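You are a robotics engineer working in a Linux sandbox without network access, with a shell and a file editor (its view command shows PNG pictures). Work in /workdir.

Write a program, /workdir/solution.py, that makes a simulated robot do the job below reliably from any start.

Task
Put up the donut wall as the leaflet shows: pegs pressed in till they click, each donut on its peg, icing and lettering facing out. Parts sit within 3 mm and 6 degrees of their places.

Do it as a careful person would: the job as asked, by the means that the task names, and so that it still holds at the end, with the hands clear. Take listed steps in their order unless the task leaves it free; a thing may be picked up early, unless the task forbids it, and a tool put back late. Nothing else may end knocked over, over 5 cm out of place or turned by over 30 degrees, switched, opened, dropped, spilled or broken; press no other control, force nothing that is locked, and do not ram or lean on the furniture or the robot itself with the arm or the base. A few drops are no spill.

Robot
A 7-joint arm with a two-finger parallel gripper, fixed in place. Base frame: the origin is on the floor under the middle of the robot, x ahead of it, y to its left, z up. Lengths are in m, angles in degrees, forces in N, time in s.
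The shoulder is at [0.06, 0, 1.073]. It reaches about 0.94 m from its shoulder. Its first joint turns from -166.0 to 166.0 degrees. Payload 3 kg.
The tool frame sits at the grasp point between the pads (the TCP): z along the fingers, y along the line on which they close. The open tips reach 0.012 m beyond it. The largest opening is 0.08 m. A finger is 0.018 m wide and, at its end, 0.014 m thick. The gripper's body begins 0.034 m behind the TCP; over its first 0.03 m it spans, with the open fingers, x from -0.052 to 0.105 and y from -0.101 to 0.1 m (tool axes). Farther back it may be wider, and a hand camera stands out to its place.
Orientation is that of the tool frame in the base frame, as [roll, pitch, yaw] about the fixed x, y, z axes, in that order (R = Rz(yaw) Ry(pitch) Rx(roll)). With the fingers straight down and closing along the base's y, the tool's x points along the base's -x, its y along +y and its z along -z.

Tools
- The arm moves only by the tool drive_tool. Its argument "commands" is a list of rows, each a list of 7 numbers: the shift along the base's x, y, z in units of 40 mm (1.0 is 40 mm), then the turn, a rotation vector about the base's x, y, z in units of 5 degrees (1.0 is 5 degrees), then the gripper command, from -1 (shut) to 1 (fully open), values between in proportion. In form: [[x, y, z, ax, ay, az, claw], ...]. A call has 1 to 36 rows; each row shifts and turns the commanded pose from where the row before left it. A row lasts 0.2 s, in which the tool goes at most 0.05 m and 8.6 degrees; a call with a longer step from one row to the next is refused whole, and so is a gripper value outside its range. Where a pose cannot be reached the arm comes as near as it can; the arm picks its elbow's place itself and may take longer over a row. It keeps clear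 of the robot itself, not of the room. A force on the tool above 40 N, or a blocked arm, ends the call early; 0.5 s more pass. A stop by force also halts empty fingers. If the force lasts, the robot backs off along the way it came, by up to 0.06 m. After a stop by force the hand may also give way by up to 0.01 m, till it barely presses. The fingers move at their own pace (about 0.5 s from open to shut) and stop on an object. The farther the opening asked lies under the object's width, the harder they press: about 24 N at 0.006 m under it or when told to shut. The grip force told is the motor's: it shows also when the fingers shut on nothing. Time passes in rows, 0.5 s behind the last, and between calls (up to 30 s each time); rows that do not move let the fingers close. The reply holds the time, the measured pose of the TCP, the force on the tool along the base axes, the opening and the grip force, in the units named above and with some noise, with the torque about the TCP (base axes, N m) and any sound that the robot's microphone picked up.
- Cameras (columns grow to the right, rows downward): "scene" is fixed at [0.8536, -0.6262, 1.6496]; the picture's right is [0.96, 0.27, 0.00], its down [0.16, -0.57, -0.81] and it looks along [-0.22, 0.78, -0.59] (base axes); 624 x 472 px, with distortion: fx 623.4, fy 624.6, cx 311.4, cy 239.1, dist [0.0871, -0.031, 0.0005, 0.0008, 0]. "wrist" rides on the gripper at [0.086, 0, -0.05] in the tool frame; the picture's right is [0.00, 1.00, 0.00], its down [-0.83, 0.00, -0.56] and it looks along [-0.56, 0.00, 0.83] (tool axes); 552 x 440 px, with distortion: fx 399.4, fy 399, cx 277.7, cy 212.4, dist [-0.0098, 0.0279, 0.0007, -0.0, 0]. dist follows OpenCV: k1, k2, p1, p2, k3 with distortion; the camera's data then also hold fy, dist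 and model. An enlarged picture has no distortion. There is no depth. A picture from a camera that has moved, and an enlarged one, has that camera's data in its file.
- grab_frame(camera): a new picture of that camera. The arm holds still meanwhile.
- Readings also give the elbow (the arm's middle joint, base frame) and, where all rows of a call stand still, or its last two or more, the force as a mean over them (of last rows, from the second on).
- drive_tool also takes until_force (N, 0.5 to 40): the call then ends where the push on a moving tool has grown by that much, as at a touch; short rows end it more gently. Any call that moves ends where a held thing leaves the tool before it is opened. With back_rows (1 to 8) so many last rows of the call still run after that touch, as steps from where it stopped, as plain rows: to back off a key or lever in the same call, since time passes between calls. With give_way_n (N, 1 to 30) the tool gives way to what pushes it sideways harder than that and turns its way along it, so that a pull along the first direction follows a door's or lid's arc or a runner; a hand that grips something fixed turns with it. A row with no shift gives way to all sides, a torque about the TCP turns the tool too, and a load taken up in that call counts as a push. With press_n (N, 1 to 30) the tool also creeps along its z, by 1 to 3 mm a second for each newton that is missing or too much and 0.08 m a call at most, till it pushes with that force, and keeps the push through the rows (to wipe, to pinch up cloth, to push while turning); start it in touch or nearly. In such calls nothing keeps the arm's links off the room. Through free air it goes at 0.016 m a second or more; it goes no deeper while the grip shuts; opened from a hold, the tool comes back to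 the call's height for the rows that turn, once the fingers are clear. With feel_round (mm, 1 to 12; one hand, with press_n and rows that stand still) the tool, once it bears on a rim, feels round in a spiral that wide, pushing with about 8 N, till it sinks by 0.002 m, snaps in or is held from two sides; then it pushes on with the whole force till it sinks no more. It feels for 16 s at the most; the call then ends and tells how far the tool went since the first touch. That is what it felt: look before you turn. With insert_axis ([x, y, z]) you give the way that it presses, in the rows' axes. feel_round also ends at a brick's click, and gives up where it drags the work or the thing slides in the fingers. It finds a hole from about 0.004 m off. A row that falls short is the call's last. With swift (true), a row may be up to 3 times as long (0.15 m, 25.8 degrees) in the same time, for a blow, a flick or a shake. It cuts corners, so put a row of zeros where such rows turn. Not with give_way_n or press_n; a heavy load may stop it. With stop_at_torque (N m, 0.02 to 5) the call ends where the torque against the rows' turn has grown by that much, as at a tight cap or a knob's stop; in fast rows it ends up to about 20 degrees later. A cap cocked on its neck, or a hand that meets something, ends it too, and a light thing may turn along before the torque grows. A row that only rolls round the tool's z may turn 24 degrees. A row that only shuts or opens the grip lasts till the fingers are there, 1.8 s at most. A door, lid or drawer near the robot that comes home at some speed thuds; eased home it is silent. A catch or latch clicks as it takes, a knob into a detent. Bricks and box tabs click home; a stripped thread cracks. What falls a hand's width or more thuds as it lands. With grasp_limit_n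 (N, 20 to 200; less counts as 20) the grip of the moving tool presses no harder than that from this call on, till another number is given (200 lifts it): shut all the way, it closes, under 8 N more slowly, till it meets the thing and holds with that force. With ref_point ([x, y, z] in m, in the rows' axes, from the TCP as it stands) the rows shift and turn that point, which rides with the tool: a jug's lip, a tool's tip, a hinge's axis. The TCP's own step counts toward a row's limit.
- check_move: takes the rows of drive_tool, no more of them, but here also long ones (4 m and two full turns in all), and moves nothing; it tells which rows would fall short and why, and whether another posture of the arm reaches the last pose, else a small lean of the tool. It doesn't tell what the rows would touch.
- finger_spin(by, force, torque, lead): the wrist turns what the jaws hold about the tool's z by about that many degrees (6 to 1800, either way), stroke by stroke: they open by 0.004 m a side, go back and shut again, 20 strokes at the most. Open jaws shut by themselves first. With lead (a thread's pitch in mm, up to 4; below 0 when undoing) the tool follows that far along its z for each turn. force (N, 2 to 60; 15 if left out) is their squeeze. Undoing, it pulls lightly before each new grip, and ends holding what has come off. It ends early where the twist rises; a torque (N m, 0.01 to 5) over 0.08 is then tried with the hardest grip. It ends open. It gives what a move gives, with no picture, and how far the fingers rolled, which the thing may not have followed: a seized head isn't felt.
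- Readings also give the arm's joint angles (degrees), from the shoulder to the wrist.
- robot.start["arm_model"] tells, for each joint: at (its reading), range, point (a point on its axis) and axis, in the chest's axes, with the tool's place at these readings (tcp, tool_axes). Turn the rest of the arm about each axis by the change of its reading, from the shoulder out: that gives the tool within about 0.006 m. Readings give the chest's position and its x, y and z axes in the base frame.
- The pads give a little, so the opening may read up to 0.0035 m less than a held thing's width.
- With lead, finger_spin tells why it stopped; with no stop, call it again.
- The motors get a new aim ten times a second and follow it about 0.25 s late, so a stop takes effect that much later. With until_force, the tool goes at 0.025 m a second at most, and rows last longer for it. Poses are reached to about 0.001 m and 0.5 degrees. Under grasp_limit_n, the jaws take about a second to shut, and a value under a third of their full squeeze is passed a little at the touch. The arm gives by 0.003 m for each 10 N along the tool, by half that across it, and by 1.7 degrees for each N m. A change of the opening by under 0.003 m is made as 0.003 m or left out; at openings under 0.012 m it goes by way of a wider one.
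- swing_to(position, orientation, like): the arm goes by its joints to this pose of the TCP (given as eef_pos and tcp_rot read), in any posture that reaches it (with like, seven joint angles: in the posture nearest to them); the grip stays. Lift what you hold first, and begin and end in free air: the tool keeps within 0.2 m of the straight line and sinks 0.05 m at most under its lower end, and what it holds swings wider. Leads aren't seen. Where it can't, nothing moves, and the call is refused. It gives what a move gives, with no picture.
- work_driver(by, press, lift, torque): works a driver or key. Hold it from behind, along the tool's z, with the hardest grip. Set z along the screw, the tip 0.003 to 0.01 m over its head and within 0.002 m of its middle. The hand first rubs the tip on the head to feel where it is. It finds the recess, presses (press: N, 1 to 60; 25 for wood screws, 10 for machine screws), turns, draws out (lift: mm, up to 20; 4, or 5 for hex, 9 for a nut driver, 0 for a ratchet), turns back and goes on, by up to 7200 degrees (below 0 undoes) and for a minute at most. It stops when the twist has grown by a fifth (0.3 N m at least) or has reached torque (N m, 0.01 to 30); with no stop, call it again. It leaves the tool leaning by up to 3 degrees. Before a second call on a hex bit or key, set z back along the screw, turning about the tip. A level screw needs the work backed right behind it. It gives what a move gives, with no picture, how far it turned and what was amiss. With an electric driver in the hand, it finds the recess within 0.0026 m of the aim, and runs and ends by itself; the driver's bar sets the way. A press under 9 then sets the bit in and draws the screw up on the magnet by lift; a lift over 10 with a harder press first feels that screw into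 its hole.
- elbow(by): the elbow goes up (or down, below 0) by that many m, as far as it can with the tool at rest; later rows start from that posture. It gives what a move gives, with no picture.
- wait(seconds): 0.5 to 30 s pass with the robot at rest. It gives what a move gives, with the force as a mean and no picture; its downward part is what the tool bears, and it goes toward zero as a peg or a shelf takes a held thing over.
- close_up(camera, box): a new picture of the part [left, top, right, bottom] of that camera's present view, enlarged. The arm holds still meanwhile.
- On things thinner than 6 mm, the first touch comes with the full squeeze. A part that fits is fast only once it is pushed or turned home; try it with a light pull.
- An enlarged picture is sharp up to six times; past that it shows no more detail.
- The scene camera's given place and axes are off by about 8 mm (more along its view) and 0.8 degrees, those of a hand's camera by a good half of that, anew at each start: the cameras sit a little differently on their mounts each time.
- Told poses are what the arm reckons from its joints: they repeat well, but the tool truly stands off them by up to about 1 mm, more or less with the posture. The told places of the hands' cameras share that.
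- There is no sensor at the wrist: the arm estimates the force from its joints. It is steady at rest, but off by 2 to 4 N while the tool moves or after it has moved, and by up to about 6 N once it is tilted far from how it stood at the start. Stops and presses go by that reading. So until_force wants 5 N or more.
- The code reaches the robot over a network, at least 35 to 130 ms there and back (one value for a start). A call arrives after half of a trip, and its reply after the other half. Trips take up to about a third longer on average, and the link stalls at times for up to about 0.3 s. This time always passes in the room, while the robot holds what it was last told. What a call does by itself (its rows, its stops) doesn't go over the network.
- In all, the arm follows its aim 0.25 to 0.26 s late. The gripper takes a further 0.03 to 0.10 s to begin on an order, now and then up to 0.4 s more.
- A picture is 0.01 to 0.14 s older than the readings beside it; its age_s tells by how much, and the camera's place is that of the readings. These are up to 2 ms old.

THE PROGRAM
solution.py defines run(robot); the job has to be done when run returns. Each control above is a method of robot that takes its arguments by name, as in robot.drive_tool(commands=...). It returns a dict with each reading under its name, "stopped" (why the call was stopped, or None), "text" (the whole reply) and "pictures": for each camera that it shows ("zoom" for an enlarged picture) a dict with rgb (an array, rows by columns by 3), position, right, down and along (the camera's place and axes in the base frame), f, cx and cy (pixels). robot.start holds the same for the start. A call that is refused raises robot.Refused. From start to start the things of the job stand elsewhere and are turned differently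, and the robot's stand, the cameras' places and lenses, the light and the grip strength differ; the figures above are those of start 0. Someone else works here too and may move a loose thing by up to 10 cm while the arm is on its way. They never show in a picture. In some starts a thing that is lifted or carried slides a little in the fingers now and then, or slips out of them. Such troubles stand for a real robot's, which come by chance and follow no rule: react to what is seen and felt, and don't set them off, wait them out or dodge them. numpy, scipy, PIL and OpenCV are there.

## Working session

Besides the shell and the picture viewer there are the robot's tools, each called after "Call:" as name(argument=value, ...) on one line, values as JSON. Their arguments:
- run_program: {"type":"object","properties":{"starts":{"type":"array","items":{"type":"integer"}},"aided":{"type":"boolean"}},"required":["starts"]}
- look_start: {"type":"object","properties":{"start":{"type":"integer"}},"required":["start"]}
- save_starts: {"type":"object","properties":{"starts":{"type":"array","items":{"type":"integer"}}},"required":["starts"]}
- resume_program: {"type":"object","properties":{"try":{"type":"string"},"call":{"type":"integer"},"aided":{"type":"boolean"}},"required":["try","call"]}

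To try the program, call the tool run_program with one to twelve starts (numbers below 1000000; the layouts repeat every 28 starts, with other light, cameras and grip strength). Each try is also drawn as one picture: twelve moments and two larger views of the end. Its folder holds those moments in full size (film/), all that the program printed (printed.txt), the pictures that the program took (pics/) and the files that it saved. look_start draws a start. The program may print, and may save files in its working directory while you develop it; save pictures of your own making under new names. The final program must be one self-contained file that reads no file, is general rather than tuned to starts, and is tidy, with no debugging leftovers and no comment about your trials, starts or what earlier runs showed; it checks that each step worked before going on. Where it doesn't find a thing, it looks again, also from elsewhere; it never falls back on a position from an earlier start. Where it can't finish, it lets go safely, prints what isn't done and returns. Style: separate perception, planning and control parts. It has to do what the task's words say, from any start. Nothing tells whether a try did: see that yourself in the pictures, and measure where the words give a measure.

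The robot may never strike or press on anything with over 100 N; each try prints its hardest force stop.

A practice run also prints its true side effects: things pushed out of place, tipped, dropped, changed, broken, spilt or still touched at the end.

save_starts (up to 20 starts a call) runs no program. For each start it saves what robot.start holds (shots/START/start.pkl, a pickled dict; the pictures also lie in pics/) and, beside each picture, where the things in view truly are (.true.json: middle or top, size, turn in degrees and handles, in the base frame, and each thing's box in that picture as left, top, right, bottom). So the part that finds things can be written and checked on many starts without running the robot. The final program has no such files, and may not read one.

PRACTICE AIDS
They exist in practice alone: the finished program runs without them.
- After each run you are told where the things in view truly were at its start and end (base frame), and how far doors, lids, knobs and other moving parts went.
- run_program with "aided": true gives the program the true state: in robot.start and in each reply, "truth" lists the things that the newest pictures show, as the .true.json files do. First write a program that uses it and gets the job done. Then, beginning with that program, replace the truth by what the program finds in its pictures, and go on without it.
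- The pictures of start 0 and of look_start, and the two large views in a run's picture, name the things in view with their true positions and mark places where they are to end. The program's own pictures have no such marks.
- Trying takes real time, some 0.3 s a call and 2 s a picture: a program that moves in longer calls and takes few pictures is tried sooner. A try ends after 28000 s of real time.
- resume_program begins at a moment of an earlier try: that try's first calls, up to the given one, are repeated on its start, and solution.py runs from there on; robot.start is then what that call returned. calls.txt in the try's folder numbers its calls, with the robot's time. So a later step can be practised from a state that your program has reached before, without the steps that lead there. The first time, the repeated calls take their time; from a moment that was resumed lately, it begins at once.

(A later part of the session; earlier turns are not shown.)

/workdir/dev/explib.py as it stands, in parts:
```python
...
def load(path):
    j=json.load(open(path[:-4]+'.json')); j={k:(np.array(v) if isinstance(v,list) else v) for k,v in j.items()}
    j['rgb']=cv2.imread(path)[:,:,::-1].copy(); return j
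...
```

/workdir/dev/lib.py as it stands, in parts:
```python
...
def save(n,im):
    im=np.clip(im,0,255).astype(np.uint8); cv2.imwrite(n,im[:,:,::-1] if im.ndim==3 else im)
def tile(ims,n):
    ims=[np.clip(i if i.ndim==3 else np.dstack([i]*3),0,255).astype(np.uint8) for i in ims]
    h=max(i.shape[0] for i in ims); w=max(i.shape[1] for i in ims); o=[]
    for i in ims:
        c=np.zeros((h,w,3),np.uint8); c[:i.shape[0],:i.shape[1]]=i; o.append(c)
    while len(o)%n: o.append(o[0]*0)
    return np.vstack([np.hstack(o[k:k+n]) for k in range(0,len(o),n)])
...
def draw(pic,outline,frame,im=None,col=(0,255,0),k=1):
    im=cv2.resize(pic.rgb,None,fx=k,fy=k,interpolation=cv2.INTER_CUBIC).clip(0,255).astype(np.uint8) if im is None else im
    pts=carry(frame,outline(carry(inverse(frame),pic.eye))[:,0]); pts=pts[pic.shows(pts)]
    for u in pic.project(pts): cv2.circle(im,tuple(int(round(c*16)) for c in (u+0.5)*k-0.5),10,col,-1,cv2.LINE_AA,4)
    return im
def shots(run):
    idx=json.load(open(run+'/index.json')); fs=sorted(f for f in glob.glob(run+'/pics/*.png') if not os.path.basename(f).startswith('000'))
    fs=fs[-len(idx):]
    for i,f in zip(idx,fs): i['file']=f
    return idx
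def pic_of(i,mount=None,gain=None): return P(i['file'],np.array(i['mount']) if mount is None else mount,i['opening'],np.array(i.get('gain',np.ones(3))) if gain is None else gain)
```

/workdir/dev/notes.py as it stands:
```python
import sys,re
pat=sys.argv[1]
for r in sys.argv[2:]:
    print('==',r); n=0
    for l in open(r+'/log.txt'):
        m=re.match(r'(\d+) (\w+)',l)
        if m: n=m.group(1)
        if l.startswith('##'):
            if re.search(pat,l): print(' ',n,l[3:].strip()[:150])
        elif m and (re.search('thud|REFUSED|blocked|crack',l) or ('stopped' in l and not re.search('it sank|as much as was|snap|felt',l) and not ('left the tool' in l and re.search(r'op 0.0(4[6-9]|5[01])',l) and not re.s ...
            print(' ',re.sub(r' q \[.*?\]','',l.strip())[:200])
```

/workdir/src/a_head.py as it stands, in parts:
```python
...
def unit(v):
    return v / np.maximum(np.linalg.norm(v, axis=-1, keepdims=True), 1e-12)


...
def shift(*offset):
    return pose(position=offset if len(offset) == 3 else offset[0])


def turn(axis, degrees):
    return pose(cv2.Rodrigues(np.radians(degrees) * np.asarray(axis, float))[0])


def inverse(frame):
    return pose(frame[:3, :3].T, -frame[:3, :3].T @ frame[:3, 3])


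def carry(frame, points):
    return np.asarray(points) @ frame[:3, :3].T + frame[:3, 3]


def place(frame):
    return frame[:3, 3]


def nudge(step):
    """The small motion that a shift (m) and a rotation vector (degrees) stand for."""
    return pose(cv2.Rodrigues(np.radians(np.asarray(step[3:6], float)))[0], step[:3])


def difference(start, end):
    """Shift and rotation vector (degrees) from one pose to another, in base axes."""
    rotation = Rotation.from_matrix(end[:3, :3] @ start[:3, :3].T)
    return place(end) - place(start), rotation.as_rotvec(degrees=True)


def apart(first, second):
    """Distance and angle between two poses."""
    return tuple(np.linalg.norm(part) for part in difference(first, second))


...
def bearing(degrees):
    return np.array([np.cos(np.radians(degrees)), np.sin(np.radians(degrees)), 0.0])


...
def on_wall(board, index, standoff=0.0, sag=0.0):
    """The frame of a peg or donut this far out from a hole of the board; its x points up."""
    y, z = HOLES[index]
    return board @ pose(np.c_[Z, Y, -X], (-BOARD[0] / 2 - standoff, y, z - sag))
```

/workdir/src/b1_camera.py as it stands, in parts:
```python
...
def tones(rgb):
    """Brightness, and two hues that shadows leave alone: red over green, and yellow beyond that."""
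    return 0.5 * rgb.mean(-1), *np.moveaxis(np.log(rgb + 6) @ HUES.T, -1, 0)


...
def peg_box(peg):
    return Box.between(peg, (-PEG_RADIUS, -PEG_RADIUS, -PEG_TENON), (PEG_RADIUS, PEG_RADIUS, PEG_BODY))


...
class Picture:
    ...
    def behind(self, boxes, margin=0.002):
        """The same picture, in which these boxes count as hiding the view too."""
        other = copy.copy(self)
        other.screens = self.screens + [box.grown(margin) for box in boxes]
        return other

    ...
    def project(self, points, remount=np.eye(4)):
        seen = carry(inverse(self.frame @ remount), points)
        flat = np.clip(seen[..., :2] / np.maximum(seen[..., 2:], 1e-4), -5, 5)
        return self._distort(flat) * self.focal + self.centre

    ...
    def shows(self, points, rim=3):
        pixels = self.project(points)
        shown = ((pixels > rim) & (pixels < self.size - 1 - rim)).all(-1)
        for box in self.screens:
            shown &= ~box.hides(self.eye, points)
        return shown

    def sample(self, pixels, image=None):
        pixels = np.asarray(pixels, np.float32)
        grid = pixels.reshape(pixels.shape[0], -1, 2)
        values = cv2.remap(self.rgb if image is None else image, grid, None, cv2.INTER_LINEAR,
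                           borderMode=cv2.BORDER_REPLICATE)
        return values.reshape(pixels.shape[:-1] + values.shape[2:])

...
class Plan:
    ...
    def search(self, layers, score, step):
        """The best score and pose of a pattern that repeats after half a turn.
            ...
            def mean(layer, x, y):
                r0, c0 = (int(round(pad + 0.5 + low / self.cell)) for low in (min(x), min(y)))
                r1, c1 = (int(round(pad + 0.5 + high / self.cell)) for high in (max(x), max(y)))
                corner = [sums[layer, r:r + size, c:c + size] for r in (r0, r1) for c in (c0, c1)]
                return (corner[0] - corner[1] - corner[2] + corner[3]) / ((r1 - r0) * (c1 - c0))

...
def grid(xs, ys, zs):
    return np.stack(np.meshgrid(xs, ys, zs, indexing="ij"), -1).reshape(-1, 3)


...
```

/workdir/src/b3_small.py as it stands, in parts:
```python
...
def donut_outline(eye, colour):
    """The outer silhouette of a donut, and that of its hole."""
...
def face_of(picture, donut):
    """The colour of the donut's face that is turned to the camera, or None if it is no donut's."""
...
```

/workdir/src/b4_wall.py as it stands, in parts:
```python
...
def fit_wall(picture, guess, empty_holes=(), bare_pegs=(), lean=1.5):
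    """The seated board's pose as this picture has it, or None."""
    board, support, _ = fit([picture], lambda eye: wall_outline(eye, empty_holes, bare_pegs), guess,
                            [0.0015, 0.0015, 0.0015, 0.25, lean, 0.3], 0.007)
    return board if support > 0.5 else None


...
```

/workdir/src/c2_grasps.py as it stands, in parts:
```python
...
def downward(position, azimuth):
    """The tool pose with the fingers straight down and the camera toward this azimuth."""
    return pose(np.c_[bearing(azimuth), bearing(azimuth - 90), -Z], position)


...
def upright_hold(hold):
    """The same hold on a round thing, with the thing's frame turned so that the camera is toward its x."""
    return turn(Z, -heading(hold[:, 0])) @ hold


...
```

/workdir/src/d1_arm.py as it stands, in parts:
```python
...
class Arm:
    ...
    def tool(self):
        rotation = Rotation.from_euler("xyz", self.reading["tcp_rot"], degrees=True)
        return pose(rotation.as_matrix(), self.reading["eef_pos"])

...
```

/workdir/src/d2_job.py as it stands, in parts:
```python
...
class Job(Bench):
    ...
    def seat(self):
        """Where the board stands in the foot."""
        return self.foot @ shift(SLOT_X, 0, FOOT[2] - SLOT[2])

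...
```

View /workdir/dev/a.png

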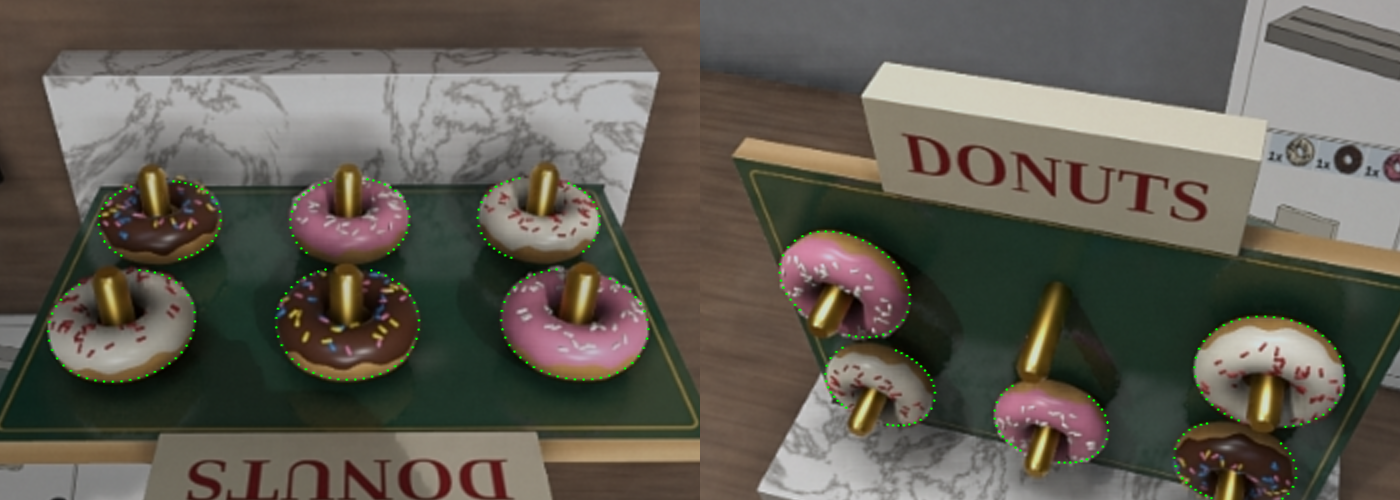

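```bash
cd /workdir && cat > dev/t37.py <<'E'
exec(open('/workdir/dev/lib.py').read())
for r in sys.argv[1:]:
    I=shots(r); foot=np.array(json.load(open(r+'/state.json'))['foot']); seat=foot@shift(SLOT_X,0,0.008); last=None; S={}
    for j,i in enumerate(I):
        for t in i['truth']:
            if t['centre'][2]>0.8 and 'donut peg' in t['name']:
                k=min(range(6),key=lambda k:apart(on_wall(seat,k,0.0165),shift(t['centre']))[0])
                if apart(on_wall(seat,k,0.0165),shift(t['centre']))[0]<0.01: S[k]=t['tilt']
            if t['name']=='peg board' and apart(seat,shift(t['centre']))[0]<0.12: S['b']=t['tilt']
        s=' '.join('%3s'%S.get(k,'-') for k in [0,1,2,3,4,5,'b'])
        if s!=last: print(r[-2:],j,i['n'],s,i['tag'],round(i['opening'],3))
        last=s
E
python dev/t37.py runs/019_start33 runs/019_start32
```

```text
33 0 3   -   -   -   -   -   -   - find_the_foot>view 0.08
33 12 48   -   -   -   -   -   -  90 put_up_sign>find_the_sign>view 0.05
33 22 90  91   -   -   -   -   -  90 press_peg 0.03
33 26 112  91  90   -   -   -   -  90 press_peg 0.03
33 30 136  91  90  91   -   -   -  90 press_peg 0.03
33 34 161  91  90  91   -   -  89  90 press_peg 0.03
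33 38 188  91  90  91   -  89  90  90 press_peg 0.03
33 42 212  91  90  91  90  90  90  90 press_peg 0.03
33 50 242  94  90  91  90  90  90  90 hang_donut 0.05
33 51 245  94  91  91  90  90  90  90 hang_donut 0.064
33 57 270  94  94  91  90  90  90  91 hang_donut 0.05
33 58 273  94  94  92  90  90  91  91 hang_donut 0.064
33 78 364  94  94  92  90  95  91  91 hang_donut 0.05
33 79 367  94  94  92  91  95  91  91 hang_donut 0.064
33 85 395  94  94  92  91  94  94  91 hang_donut 0.05
32 0 3   -   -   -   -   -   -   - find_the_foot>view 0.08
32 12 48   -   -   -   -   -   -  90 put_up_sign>find_the_sign>view 0.05
32 22 94  91   -   -   -   -   -  90 press_peg 0.03
32 26 117  91  92   -   -   -   -  90 press_peg 0.03
32 30 139  91  92  90   -   -   -  90 press_peg 0.03
32 34 164  91  92  90   -   -  90  90 press_peg 0.03
32 38 188  91  92  90   -  90  90  90 press_peg 0.03
32 42 213  91  92  90  90  90  90  90 press_peg 0.03
32 50 248  92  92  90  90  90  90  90 hang_donut 0.047
32 51 251  92  92  91  90  90  90  90 hang_donut 0.064
32 72 338  92  92  91  93  90  90  90 hang_donut 0.05
32 75 347  92  92  91  93  90  91  90 hang_donut>find_a_donut>close_views>view 0.064
32 76 350  92  92  92  93  91  91  90 hang_donut>free_spot>survey>view 0.064
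32 77 353  92  92  92  93  91  91  91 hang_donut>take_donut 0.064
32 79 370  93  93  92  93  91  92  91 hang_donut>find_a_donut>close_views>view 0.07
32 80 372  93  93  92  94  92  92  91 hang_donut>find_a_donut>close_views>view 0.07
32 84 391  93  93  93  94  93  92  91 hang_donut 0.049
32 94 427  93  93  93  94  93  95  91 hang_donut 0.048
32 95 430  93  93  93  94  93  95  92 hang_donut 0.064
```

```bash
cd /workdir && cat > dev/t38.py <<'E'
exec(open('/workdir/dev/lib.py').read())
def tr(i,name): return [t for t in i['truth'] if name in t['name']]
ims=[]
def held(i,tilt):
    p=pic_of(i); hold=upright_hold(downward((0,0,0),0)@turn(Y,tilt)@shift(0,0,-0.004-0.00012*abs(tilt))); g=p.tool@inverse(hold)
    T=tr(i,'ring'); t=min(T,key=lambda t:np.linalg.norm(t['centre']-place(p.tool))) if T else None
    col=t['name'].split()[0] if t else 'pink'
    d,sup,_=fit([p],lambda e:donut_outline(e,col),g,[0.003,0.001,0.003,3,3,0],0.006,1.0)
    df=difference(np.eye(4),inverse(g)@d); tt=carry(inverse(g),t['centre'])*1000 if t else np.ones(3)*99
    return '%s %.2f %s %s T%s'%(str(face_of(p,d))[:5],sup,(df[0]*1000).round(1),df[1][:2].round(0),tt.round(1) if np.linalg.norm(tt)<30 else 'LOST'),draw(p,lambda e:donut_outline(e,col),d)[250:,100:450]
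for r in sorted(glob.glob('runs/019*'))[:int(sys.argv[1])]:
    I=shots(r)
    for j,i in enumerate(I[:-1]):
        if i['tag'].endswith('take_donut') and i['opening']<0.053 and I[j+1]['tag']=='hang_donut':
            p=pic_of(i); tilt=round(np.degrees(np.arcsin(p.tool[2,0]))/12)*12
            a,A=held(i,tilt); b,B=held(I[j+1],tilt); print(r[-2:],j,tilt,a,'|',b); ims+=[A,B]
save('dev/a.png',tile(ims[:24],4)[::1])
E
python dev/t38.py 5 | sed 's/\[ */[/g; s/  */ /g'
```

```text
28 50 0 pink 0.88 [-5.9 0.4 -4.1] [0. 4.] T[-2.2 -0.9 0.1] | pink 1.00 [-6.7 0.2 -4.9] [-0. 8.] T[-0.8 1.4 -1.4]
28 57 0 brown 1.00 [-6.3 -0.1 -2.6] [0. 5.] T[-2.1 -0.8 1.2] | brown 1.00 [-7.1 -0.1 -4.2] [-0. 6.] T[-0.5 0.6 -1.1]
28 70 -24 white 0.57 [-7.7 -0.5 -1.8] [1. 1.] T[0.8 -0.9 -2.3] | None 0.17 [0.6 0.2 -0.7] [-2. 3.] TLOST
28 83 0 white 0.94 [-3.7 0.5 -3.4] [-0. 3.] T[-0.8 -1. -0.3] | white 0.81 [-2.3 0.6 -2.4] [0. 2.] T[0.6 0.7 -2. ]
28 95 0 pink 0.58 [-1.5 0. -1.6] [1. 4.] T[1.7 -0.9 -1.3] | pink 0.89 [-3.2 0.1 -4.2] [0. 5.] T[1.8 1.2 -1.9]
28 102 0 brown 0.94 [-6.7 0. -4.6] [-1. 4.] T[-1.8 -0.8 0.1] | brown 0.75 [-2.9 -1.1 -1.5] [-2. 1.] T[0.5 0.7 -0.8]
29 48 0 pink 0.95 [-3.5 -0.5 -2.7] [-1. 6.] T[0.6 0.9 1.1] | pink 0.95 [-4.4 -0.4 -4.8] [1. 6.] T[0.7 -1.3 -2.6]
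29 57 12 brown 0.82 [-6.4 -0.5 -4.8] [-0. -0.] T[1.4 1.6 2.7] | brown 0.74 [-4.2 -0.5 -4.2] [-1. -3.] T[1.6 -1.3 -0.1]
29 64 0 white 0.75 [-3.1 -0.6 -2.1] [1. 5.] T[-1.2 1.6 1.2] | white 0.87 [-6. -0.1 -4.9] [1. 8.] T[-0.1 -1. -1.7]
29 78 0 None 0.74 [-4.7 0.2 -3. ] [1. -0.] T[-3.1 -0.5 -0.2] | white 0.57 [0.9 -0.8 0. ] [2. -0.] TLOST
29 86 0 pink 0.52 [-2.8 -0.7 -2.3] [1. -0.] T[-1.6 0.8 -0.2] | pink 0.75 [-3.3 -0.4 -2.8] [2. 2.] T[-0.7 -1.5 -2. ]
29 93 0 brown 0.77 [-4.5 0.1 -2.7] [1. 3.] T[-0.7 0.8 1.5] | brown 0.73 [-3.3 0.4 -4.1] [-3. -1.] T[0. -1.4 -1.5]
30 48 0 pink 1.00 [-5.8 0.4 -5.4] [2. 4.] T[1.5 -1.2 -0.7] | pink 0.94 [-5.7 -0. -5.2] [-1. 4.] T[1. 0.2 0.3]
30 55 0 brown 1.00 [-3.9 -0. -3.4] [1. 2.] T[1. -0.9 0.2] | brown 1.00 [-4.7 -0. -5.3] [1. 4.] T[0.9 0.5 -0.5]
30 69 -24 white 0.86 [0.7 0.5 0.2] [1. -7.] T[0.7 0.1 -0.8] | dough 0.83 [4.6 -0.2 0.4] [1. -9.] T[0. 0.7 -0.4]
30 78 0 white 0.60 [-2.9 -0.7 -3.2] [0. 4.] T[1.9 -0.4 -0.6] | white 0.88 [-4.7 0.2 -5.2] [1. 5.] T[1.6 0.3 -0.1]
30 85 0 pink 0.75 [-3.8 0.7 -2.9] [1. 4.] T[1.2 -0.1 -0.1] | pink 0.82 [-0.9 0.9 -1.3] [-1. 2.] T[0.9 1.6 0.4]
30 92 0 brown 1.00 [-6.5 0.1 -5.2] [-3. 4.] T[1.7 -1.3 1.5] | brown 0.82 [-4.9 0.1 -3.9] [-2. 4.] T[1.2 0.9 1.1]
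31 50 0 pink 0.62 [-4.2 0.6 -1. ] [-1. 3.] T[-2. 0.3 0.3] | pink 0.67 [-4.1 0.9 -1.3] [-2. 3.] T[-0.9 -0.3 0.1]
31 57 0 brown 0.94 [-6.7 0.4 -5.2] [-3. 6.] T[0.2 -0.2 -0.2] | brown 1.00 [-7.4 0.9 -6.2] [-0. 7.] T[1.3 -0.6 -1. ]
31 64 0 white 0.81 [-4.7 0.6 -4.6] [-1. 4.] T[0.7 0.4 -1.8] | white 0.88 [-5.3 0.7 -5.2] [-0. 5.] T[1.3 -0.6 -1.3]
32 48 12 pink 0.62 [-4.4 -0.4 -5.5] [-0. 2.] T[-0.1 0.6 -1.4] | pink 0.46 [-1.2 -0.2 -2.2] [1. -2.] T[1.2 -0.1 -1.5]
32 55 12 brown 0.78 [-3.4 -0.7 -4.8] [3. 4.] T[0.1 0.1 -1.3] | None 0.08 [1.9 0.4 1.3] [0. 3.] TLOST
32 62 0 white 0.77 [-4.4 -1.1 -3.3] [-1. 4.] T[0.1 -0.1 -0.2] | white 0.83 [-4.9 -0.7 -4.1] [-1. 6.] T[0.2 0. -0.6]
32 70 0 white 0.95 [-4.3 -0.7 -3. ] [1. 7.] T[0.5 -0.6 -0.4] | white 0.91 [-4.7 -0.8 -4.6] [1. 8.] T[0.3 0.7 -1. ]
32 82 0 pink 0.96 [-3.9 -0.5 -4. ] [-1. 6.] T[0.5 0.6 -1.5] | pink 0.92 [-2.5 -0.4 -4.2] [1. 5.] T[1. 0.1 -2.9]
32 92 0 brown 0.78 [-5.2 0.1 -4.3] [-2. 1.] T[0.2 0.6 0.7] | brown 0.77 [-2.5 0.6 -2.4] [-2. 2.] T[0.5 -0.4 -0.6]
```

View /workdir/dev/a.png

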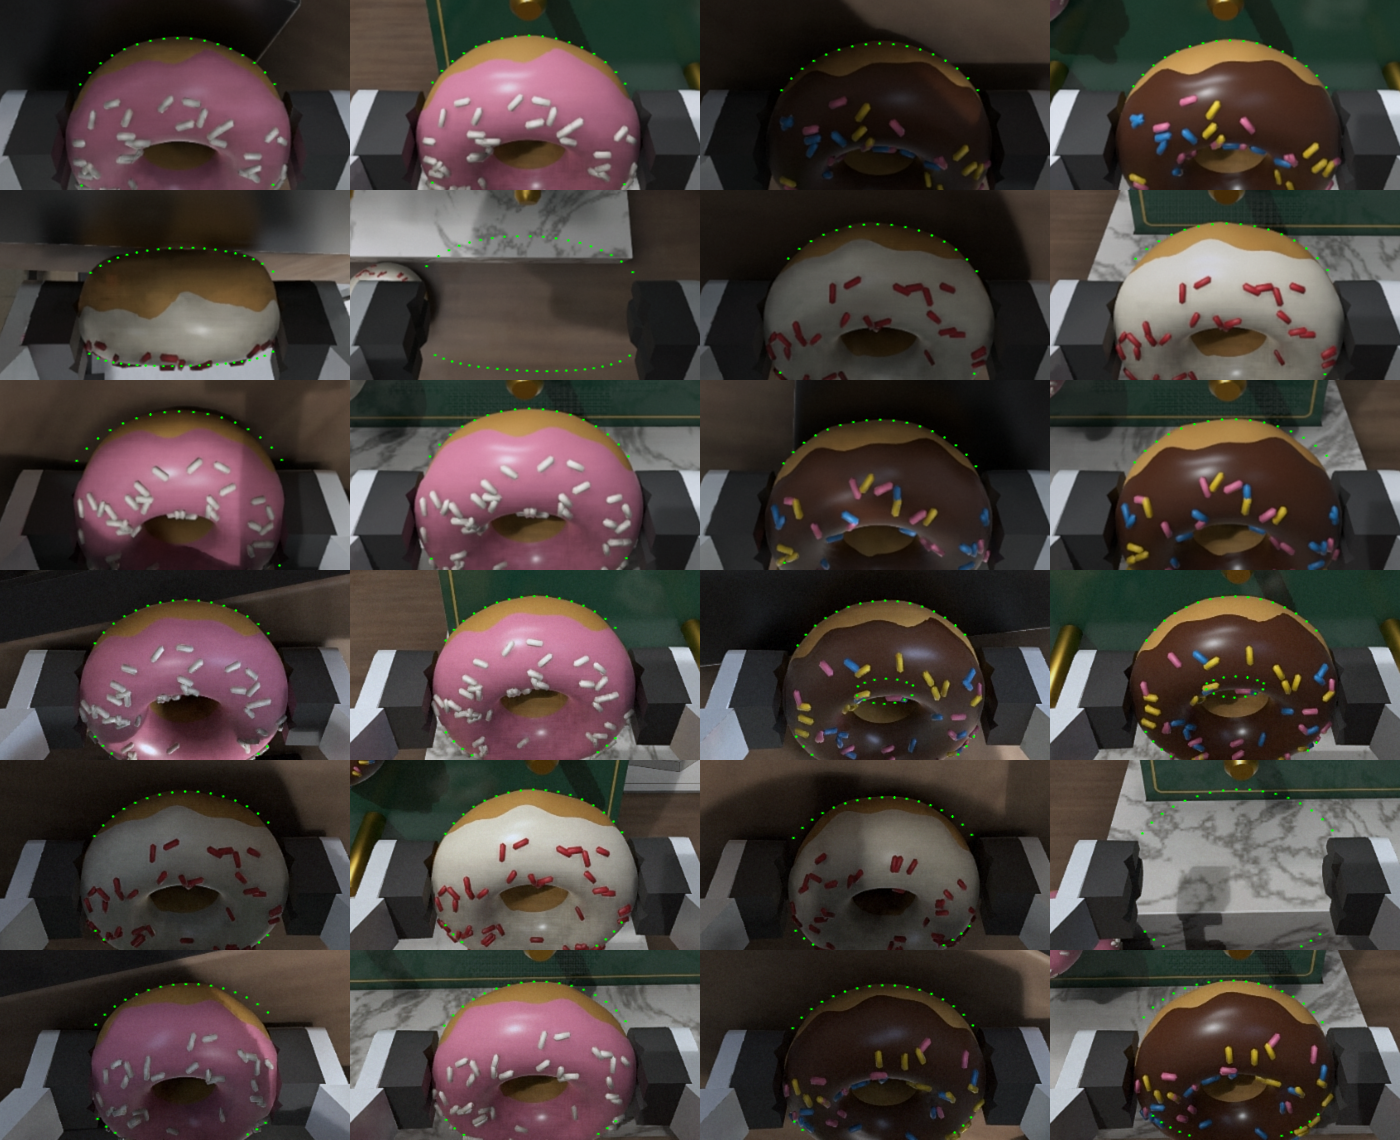

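```bash
cd /workdir && cat > dev/t39.py <<'E'
exec(open('/workdir/dev/lib.py').read())
def tr(i,name): return [t for t in i['truth'] if name in t['name']]
def texture(picture):
    hues = np.dstack(tones(cv2.GaussianBlur(picture.rgb, (0, 0), 1.5))[1:])
    return hues - cv2.GaussianBlur(hues, (0, 0), 7)
def slide_of(first,second,donut):
    """donut: pose in the tool"""
    spots=np.array([r*bearing(a)*(1,0.86,1)+z*Z for r,z in ((0.024,0.0),(0.0235,0.005),(0.018,0.0095),(0.013,0.007)) for a in range(0,360,3)])
    ring=np.array([0.0178*bearing(a)*(1,0.86,1) for a in range(0,360,3)]*4)
    eye=carry(inverse(first.tool@donut),first.eye)
    ok=((unit(spots-ring)*unit(eye-spots)).sum(1)>0.35)&first.shows(carry(first.tool@donut,spots),8)
    spots=spots[ok]; A,B=texture(first),texture(second)
    want=first.sample(first.project(carry(first.tool@donut,spots)),A).ravel(); want/=np.linalg.norm(want)
    def score(step):
        got=second.sample(second.project(carry(second.tool@donut@nudge([step[0],0,step[1],0,step[2],0]),spots)),B).ravel()
        return got@want/np.linalg.norm(got)-0.0005*np.sum((np.array(step)/[0.002,0.002,4])**2)
    best=np.zeros(3)
    for k,n in ((1,5),(0.4,2),(0.15,2)):
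        C=best+k*grid(*[np.arange(-n,n+1)]*3)*[0.0012,0.0012,4]; S=[score(c) for c in C]; best=C[np.argmax(S)]
    return best,max(S),score(np.zeros(3)),len(spots)
for r in sorted(glob.glob('runs/019*'))[:int(sys.argv[1])]:
    I=shots(r)
    for j,i in enumerate(I[:-1]):
        if i['tag'].endswith('take_donut') and i['opening']<0.053 and I[j+1]['tag']=='hang_donut':
            p=pic_of(i); tilt=round(np.degrees(np.arcsin(p.tool[2,0]))/12)*12
            hold=upright_hold(downward((0,0,0),0)@turn(Y,tilt)@shift(0,0,-0.004-0.00012*abs(tilt)))
            t=time.time(); b,s,s0,n=slide_of(p,pic_of(I[j+1]),inverse(hold))
            print(r[-2:],j,tilt,n,(b*[1000,1000,1]).round(1),'%.2f %.2f'%(s,s0),'%.1fs'%(time.time()-t))
E
python dev/t39.py 6 | sed 's/\[ */[/g; s/  */ /g' | paste - - 
```

```text
28 50 0 181 [-0.4 -0.5 0. ] 0.96 0.86 0.2s	28 57 0 181 [-0.1 -0.7 -0.6] 0.96 0.77 0.2s
28 70 -24 127 [3.4 2.2 -23.8] 0.34 0.06 0.2s	28 83 0 181 [0.2 0.2 0. ] 0.98 0.98 0.2s
28 95 0 181 [5.4 2.4 -3. ] 0.92 0.50 0.2s	28 102 0 181 [0.1 0. 0.6] 0.95 0.90 0.2s
29 48 0 243 [-0.9 -2.1 0. ] 0.96 0.25 0.2s	29 57 12 266 [2.5 0.2 -1.8] 0.83 0.23 0.2s
29 64 0 243 [-0.5 -0.5 0. ] 0.97 0.94 0.2s	29 78 0 243 [6.8 -0.5 -20.6] 0.23 0.06 0.2s
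29 86 0 243 [5.4 2.6 -2.4] 0.80 0.41 0.2s	29 93 0 243 [-0.2 -1.2 0. ] 0.93 0.55 0.2s
30 48 0 135 [0.2 -0.5 -2.4] 0.85 0.81 0.2s	30 55 0 135 [-0.2 -1.4 0. ] 0.88 0.30 0.2s
30 69 -24 122 [1.6 0. -0.6] 0.99 0.96 0.2s	30 78 0 135 [4. 2.2 0. ] 0.86 0.53 0.2s
30 85 0 135 [2.1 0.4 -1.6] 0.96 0.85 0.2s	30 92 0 135 [-0.5 -1.2 -2.2] 0.97 0.88 0.2s
31 50 0 164 [-0.1 -0.3 0. ] 0.90 0.87 0.2s	31 57 0 164 [-0.7 -0.5 0.6] 0.96 0.91 0.2s
31 64 0 164 [0. 0.2 0.6] 0.99 0.99 0.2s	32 48 12 270 [0.2 0. 0. ] 0.95 0.93 0.2s
32 55 12 270 [-3.9 0. -8.6] 0.10 -0.00 0.2s	32 62 0 248 [-0.2 0. 0.6] 0.94 0.94 0.2s
32 70 0 248 [0.4 -1. -0.6] 0.98 0.46 0.2s	32 82 0 248 [1.7 -0.5 -1. ] 0.96 0.14 0.2s
32 92 0 248 [1.4 0. -0.6] 0.95 0.69 0.2s	33 48 0 150 [-0.3 -0.2 0.4] 0.96 0.95 0.2s
33 55 0 150 [6.1 3.9 2.8] 0.62 0.03 0.2s	33 62 0 150 [0. 0.2 0.6] 0.99 0.98 0.2s
33 69 0 150 [1.6 3.5 -5. ] 0.20 0.00 0.2s	33 76 0 150 [0.1 -0.2 0. ] 0.98 0.93 0.2s
33 83 -12 91 [6.2 0. -4. ] 0.92 0.55 0.2s	
```

```bash
cd /workdir && cat runs/019*/log.txt | grep "press_n" | sed -E "s/^[0-9]+ drive_tool //; s/ t [0-9]+ p .* q \[[^]]*\]//; s/[0-9]+\.[0-9]+/N/g" | sort | uniq -c | sort -rn | cut -c1-330; grep -h "press_n" runs/019_start29/log.txt | head -4 | sed -E 's/ q \[[^]]*\]//' | cut -c1-330; python dev/notes.py '^## peg' runs/019_start2[89] runs/019_start3[1-4] | grep peg | awk '{$1="";print}' | paste - - - - - - 
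```

```text
     30 {'press_n': 8, 'feel_round': 3} stopped in row 10: it sank and bears again, or is held from two sides; ['the tool went since the first touch: [N, N, N]', 'heard: snap']
     12 {'press_n': 8, 'feel_round': 3} stopped in row 10: it sank and bears again, or is held from two sides; ['the tool went since the first touch: [N, N, -N]', 'heard: snap']
      1 {'press_n': 8, 'feel_round': 3} stopped in row 10: it sank and bears again, or is held from two sides; ['the tool went since the first touch: [N, N, -N]']
      1 {'press_n': 8, 'feel_round': 3} stopped in row 10: it sank and bears again, or is held from two sides; ['the tool went since the first touch: [N, -N, -N]']
      1 {'press_n': 8, 'feel_round': 3}  ['the tool went since the first touch: [N, -N, -N]']
      1 {'press_n': 8, 'feel_round': 3}  ['the tool went since the first touch: [-N, -N, -N]']
      1 {'press_n': 13}  
      1 {'press_n': 10}  ['heard: snap']
      1 {'press_n': 10}  
87 drive_tool {'press_n': 8, 'feel_round': 3} t 136 p [0.5355, 0.4922, 0.9041] F [-5.8, -1.1, 6.2] op 0.0109 g 31.7  ['the tool went since the first touch: [0.0024, -0.0004, -0.0012]']
88 drive_tool {'press_n': 10} t 138 p [0.5359, 0.4924, 0.9041] F [-8.2, -4.9, 5.2] op 0.0109 g 32.2  
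89 drive_tool {'press_n': 13} t 141 p [0.5364, 0.4927, 0.9043] F [-8.6, -7.1, 5.3] op 0.0109 g 32.3  
112 drive_tool {'press_n': 8, 'feel_round': 3} t 177 p [0.5997, 0.4392, 0.9066] F [1.5, 0.7, 2.4] op 0.0112 g 31.5 stopped in row 10: it sank and bears again, or is held from two sides; ['the tool went since the first touch: [0.0062, 0.0051, 0.001]', 'heard: snap']
 peg 0 True [ 0.9 -0.1 3.4]	 peg 1 True [ 0.9 -1.4 4.3]	 peg 2 True [ 3.3 -0.9 4.5]	 peg 5 True [ 0.9 -0.9 1.7]	 peg 4 True [ 0.8 -0.6 2.5]	 peg 3 True [ 3.3 -1.3 0.9]
 peg 0 False [-0.9 1.9 -2.9]	 peg 1 True [1.3 0.6 4.4]	 peg 2 True [-1.2 1.9 5.7]	 peg 5 True [3.1 2.2 2.1]	 peg 4 True [2.9 2. 1.6]	 peg 3 True [1.3 0.4 1.5]
 peg 0 True [0.5 0.5 2.6]	 peg 1 True [1.1 0.5 4.2]	 peg 2 True [0.6 1.8 4.7]	 peg 5 True [-0.5 1. 1.5]	 peg 4 True [-0.7 1. 2.5]	 peg 3 True [1.7 0.2 0.8]
 peg 0 True [ 0.6 -0.7 3.7]	 peg 1 True [0.3 0.5 4.4]	 peg 2 True [0.7 0.1 3.8]	 peg 5 True [0.9 0. 1.6]	 peg 4 True [ 0.8 -0.2 1.7]	 peg 3 True [ 1.2 -0.2 1.2]
 peg 0 True [ 1. -1.1 4. ]	 peg 1 True [ 2.9 -0.8 5.1]	 peg 2 True [ 1.8 -0.7 5.1]	 peg 5 True [ 0.3 -0.9 2.4]	 peg 4 True [ 0.1 -0.8 3.7]	 peg 3 True [ 2.5 -1.7 1.9]
 peg 0 True [-0.2 -1.2 4.3]	 peg 1 True [ 0.4 -0.8 4.6]	 peg 2 True [ 1.3 -0.3 4.6]	 peg 5 True [ 0.9 -0.9 1.8]	 peg 4 True [ 1. -0.7 2.9]	 peg 3 True [ 1.3 -0.7 1.9]
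```

```bash
cd /workdir && cat > dev/t40.py <<'E'
exec(open('/workdir/dev/lib.py').read())
import re
E=[]
for r in sorted(glob.glob('runs/019*'))[:7]:
    I=shots(r); foot=np.array(json.load(open(r+'/state.json'))['foot']); seat=foot@shift(SLOT_X,0,0.008); sign=[Box.on(seat@shift(0,0,BOARD[2]),SIGN)]
    L=open(r+'/log.txt').read().splitlines(); B=[i for i in I if i['tag']=='press_peg' and i['opening']<0.02]; empty=list(range(6)); out=[]
    for i,k in zip(B,(0,1,2,5,4,3)):
        l=next(l for l in L if re.match(r'\d+ drive',l) and int(l.split()[0])>i['n'] and 'press_n' in l); end=np.array(eval(re.search(r' p (\[.*?\])',l).group(1)))
        p=pic_of(i); hold=upright_hold(PEG_HOLDS[0][1]); g=p.tool@inverse(hold)
        peg,sup,_=fit([p],peg_outline,g,[0.001,0.002,0.0003,0,0.5,0],0.004,1.0)
        b=fit_wall(p.behind(sign+[peg_box(g)]+[peg_box(on_wall(seat,m)) for m in range(6) if m not in empty]),seat,empty)
        hole=on_wall(b,k); e=carry(inverse(hole),end)*1000-[0,0,34]; d=place(inverse(g)@peg)*1000
        if 'snap' in l: E.append(np.r_[e,d[:2],k>2]); out.append('%.2f %s%s'%(sup,e.round(1),d[:2].round(1)))
        empty.remove(k)
    print(r[-2:],*out)
E=np.array(E); print(E.mean(0),E.std(0),(E[:,:2]+E[:,3:5]).mean(0),(E[:,:2]+E[:,3:5]).std(0)); print(E[E[:,5]==0].mean(0),E[E[:,5]==1].mean(0))
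E
python dev/t40.py | sed 's/\[ */[/g; s/  */ /g'
```

```text
28 0.71 [1.3 0.2 -3.5][-0.4 0. ] 0.74 [1.1 1. -4.3][1. 0.1] 0.71 [4.4 0.9 -3.5][-1.2 0.3] 0.88 [1.4 0.9 -1.7][0.7 0.1] 0.76 [1.1 0.8 -2.3][0.4 0.2] 0.82 [2.8 1.3 -1.8][0.1 0.1]
29 0.92 [1.8 -0.5 -3.9][0.5 0.1] 0.79 [3.3 -2. -1.4][0.1 0.1] 0.83 [2.8 -2.3 -1.9][-0.3 0. ] 0.88 [0.8 -0.8 -1.6][1.1 0. ]
30 0.74 [1.3 0.9 -2.9][0.6 -0.4] 0.74 [1. 0.8 -2.5][1.5 -0.3] 0.81 [0.5 0.6 -1.7][3.4 -0.1] 0.83 [2.7 1.2 -0.7][-1. -0.4] 0.84 [0.6 0.8 -1.9][0.7 -0.2] 0.84 [1. 0.7 -0.7][1.2 -0.2]
31 0.71 [1.2 -0.7 -2.9][0.2 0.4] 0.71 [1.2 -0.4 -3.7][0.2 0.6] 0.76 [1.4 -1.6 -4.3][0.2 0.8] 0.84 [-0.2 -0.9 -1.2][1. 0.6] 0.71 [-0.1 -1.1 -2.8][0.2 0.7] 0.71 [1.9 -0.9 -1.1][0. 0.6]
32 0.92 [1.1 0.5 -3.4][0.1 -0.5] 1.00 [0.7 -0.2 -4. ][-0.3 -0.3] 0.88 [1.3 0.1 -2.9][0.4 -0.1] 0.83 [0.6 0.5 -1.6][-0. -0.3] 0.88 [0.6 -0.3 -2. ][0.7 -0.2] 0.91 [0.8 0.2 -1.3][0.1 -0.3]
33 0.72 [1.7 0.8 -3.6][0.3 -0.1] 1.00 [2.7 0.8 -4.6][0.9 -0. ] 0.71 [2.5 0.9 -3.9][-0.3 0.2] 0.79 [0.8 0.9 -1.8][0.9 0. ] 0.94 [0.1 1. -3.9][0.4 0.1] 0.82 [2.6 1.4 -1.9][-0.6 0. ]
34 0.85 [0.1 1.1 -2.6][2.3 0.1] 0.74 [1.1 1. -3.8][0.3 0.1] 0.83 [2.1 0.6 -4.1][-0.5 0.3] 0.80 [1. 1.1 -1.5][0.2 0.5] 0.95 [1.1 0.4 -2. ][1. 0.2] 0.67 [0.9 0.5 -2.4][0.2 0.2]
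[1.3737 0.2554 -2.5865 0.4007 0.0798 0.525 ] [0.9624 0.9215 1.0914 0.819 0.3098 0.4994] [1.7744 0.3353] [0.8401 0.8615]
[1.499 0.3635 -3.4721 0.4696 0.0586 0. ] [1.2602 0.1577 -1.7853 0.3383 0.099 1. ]
```

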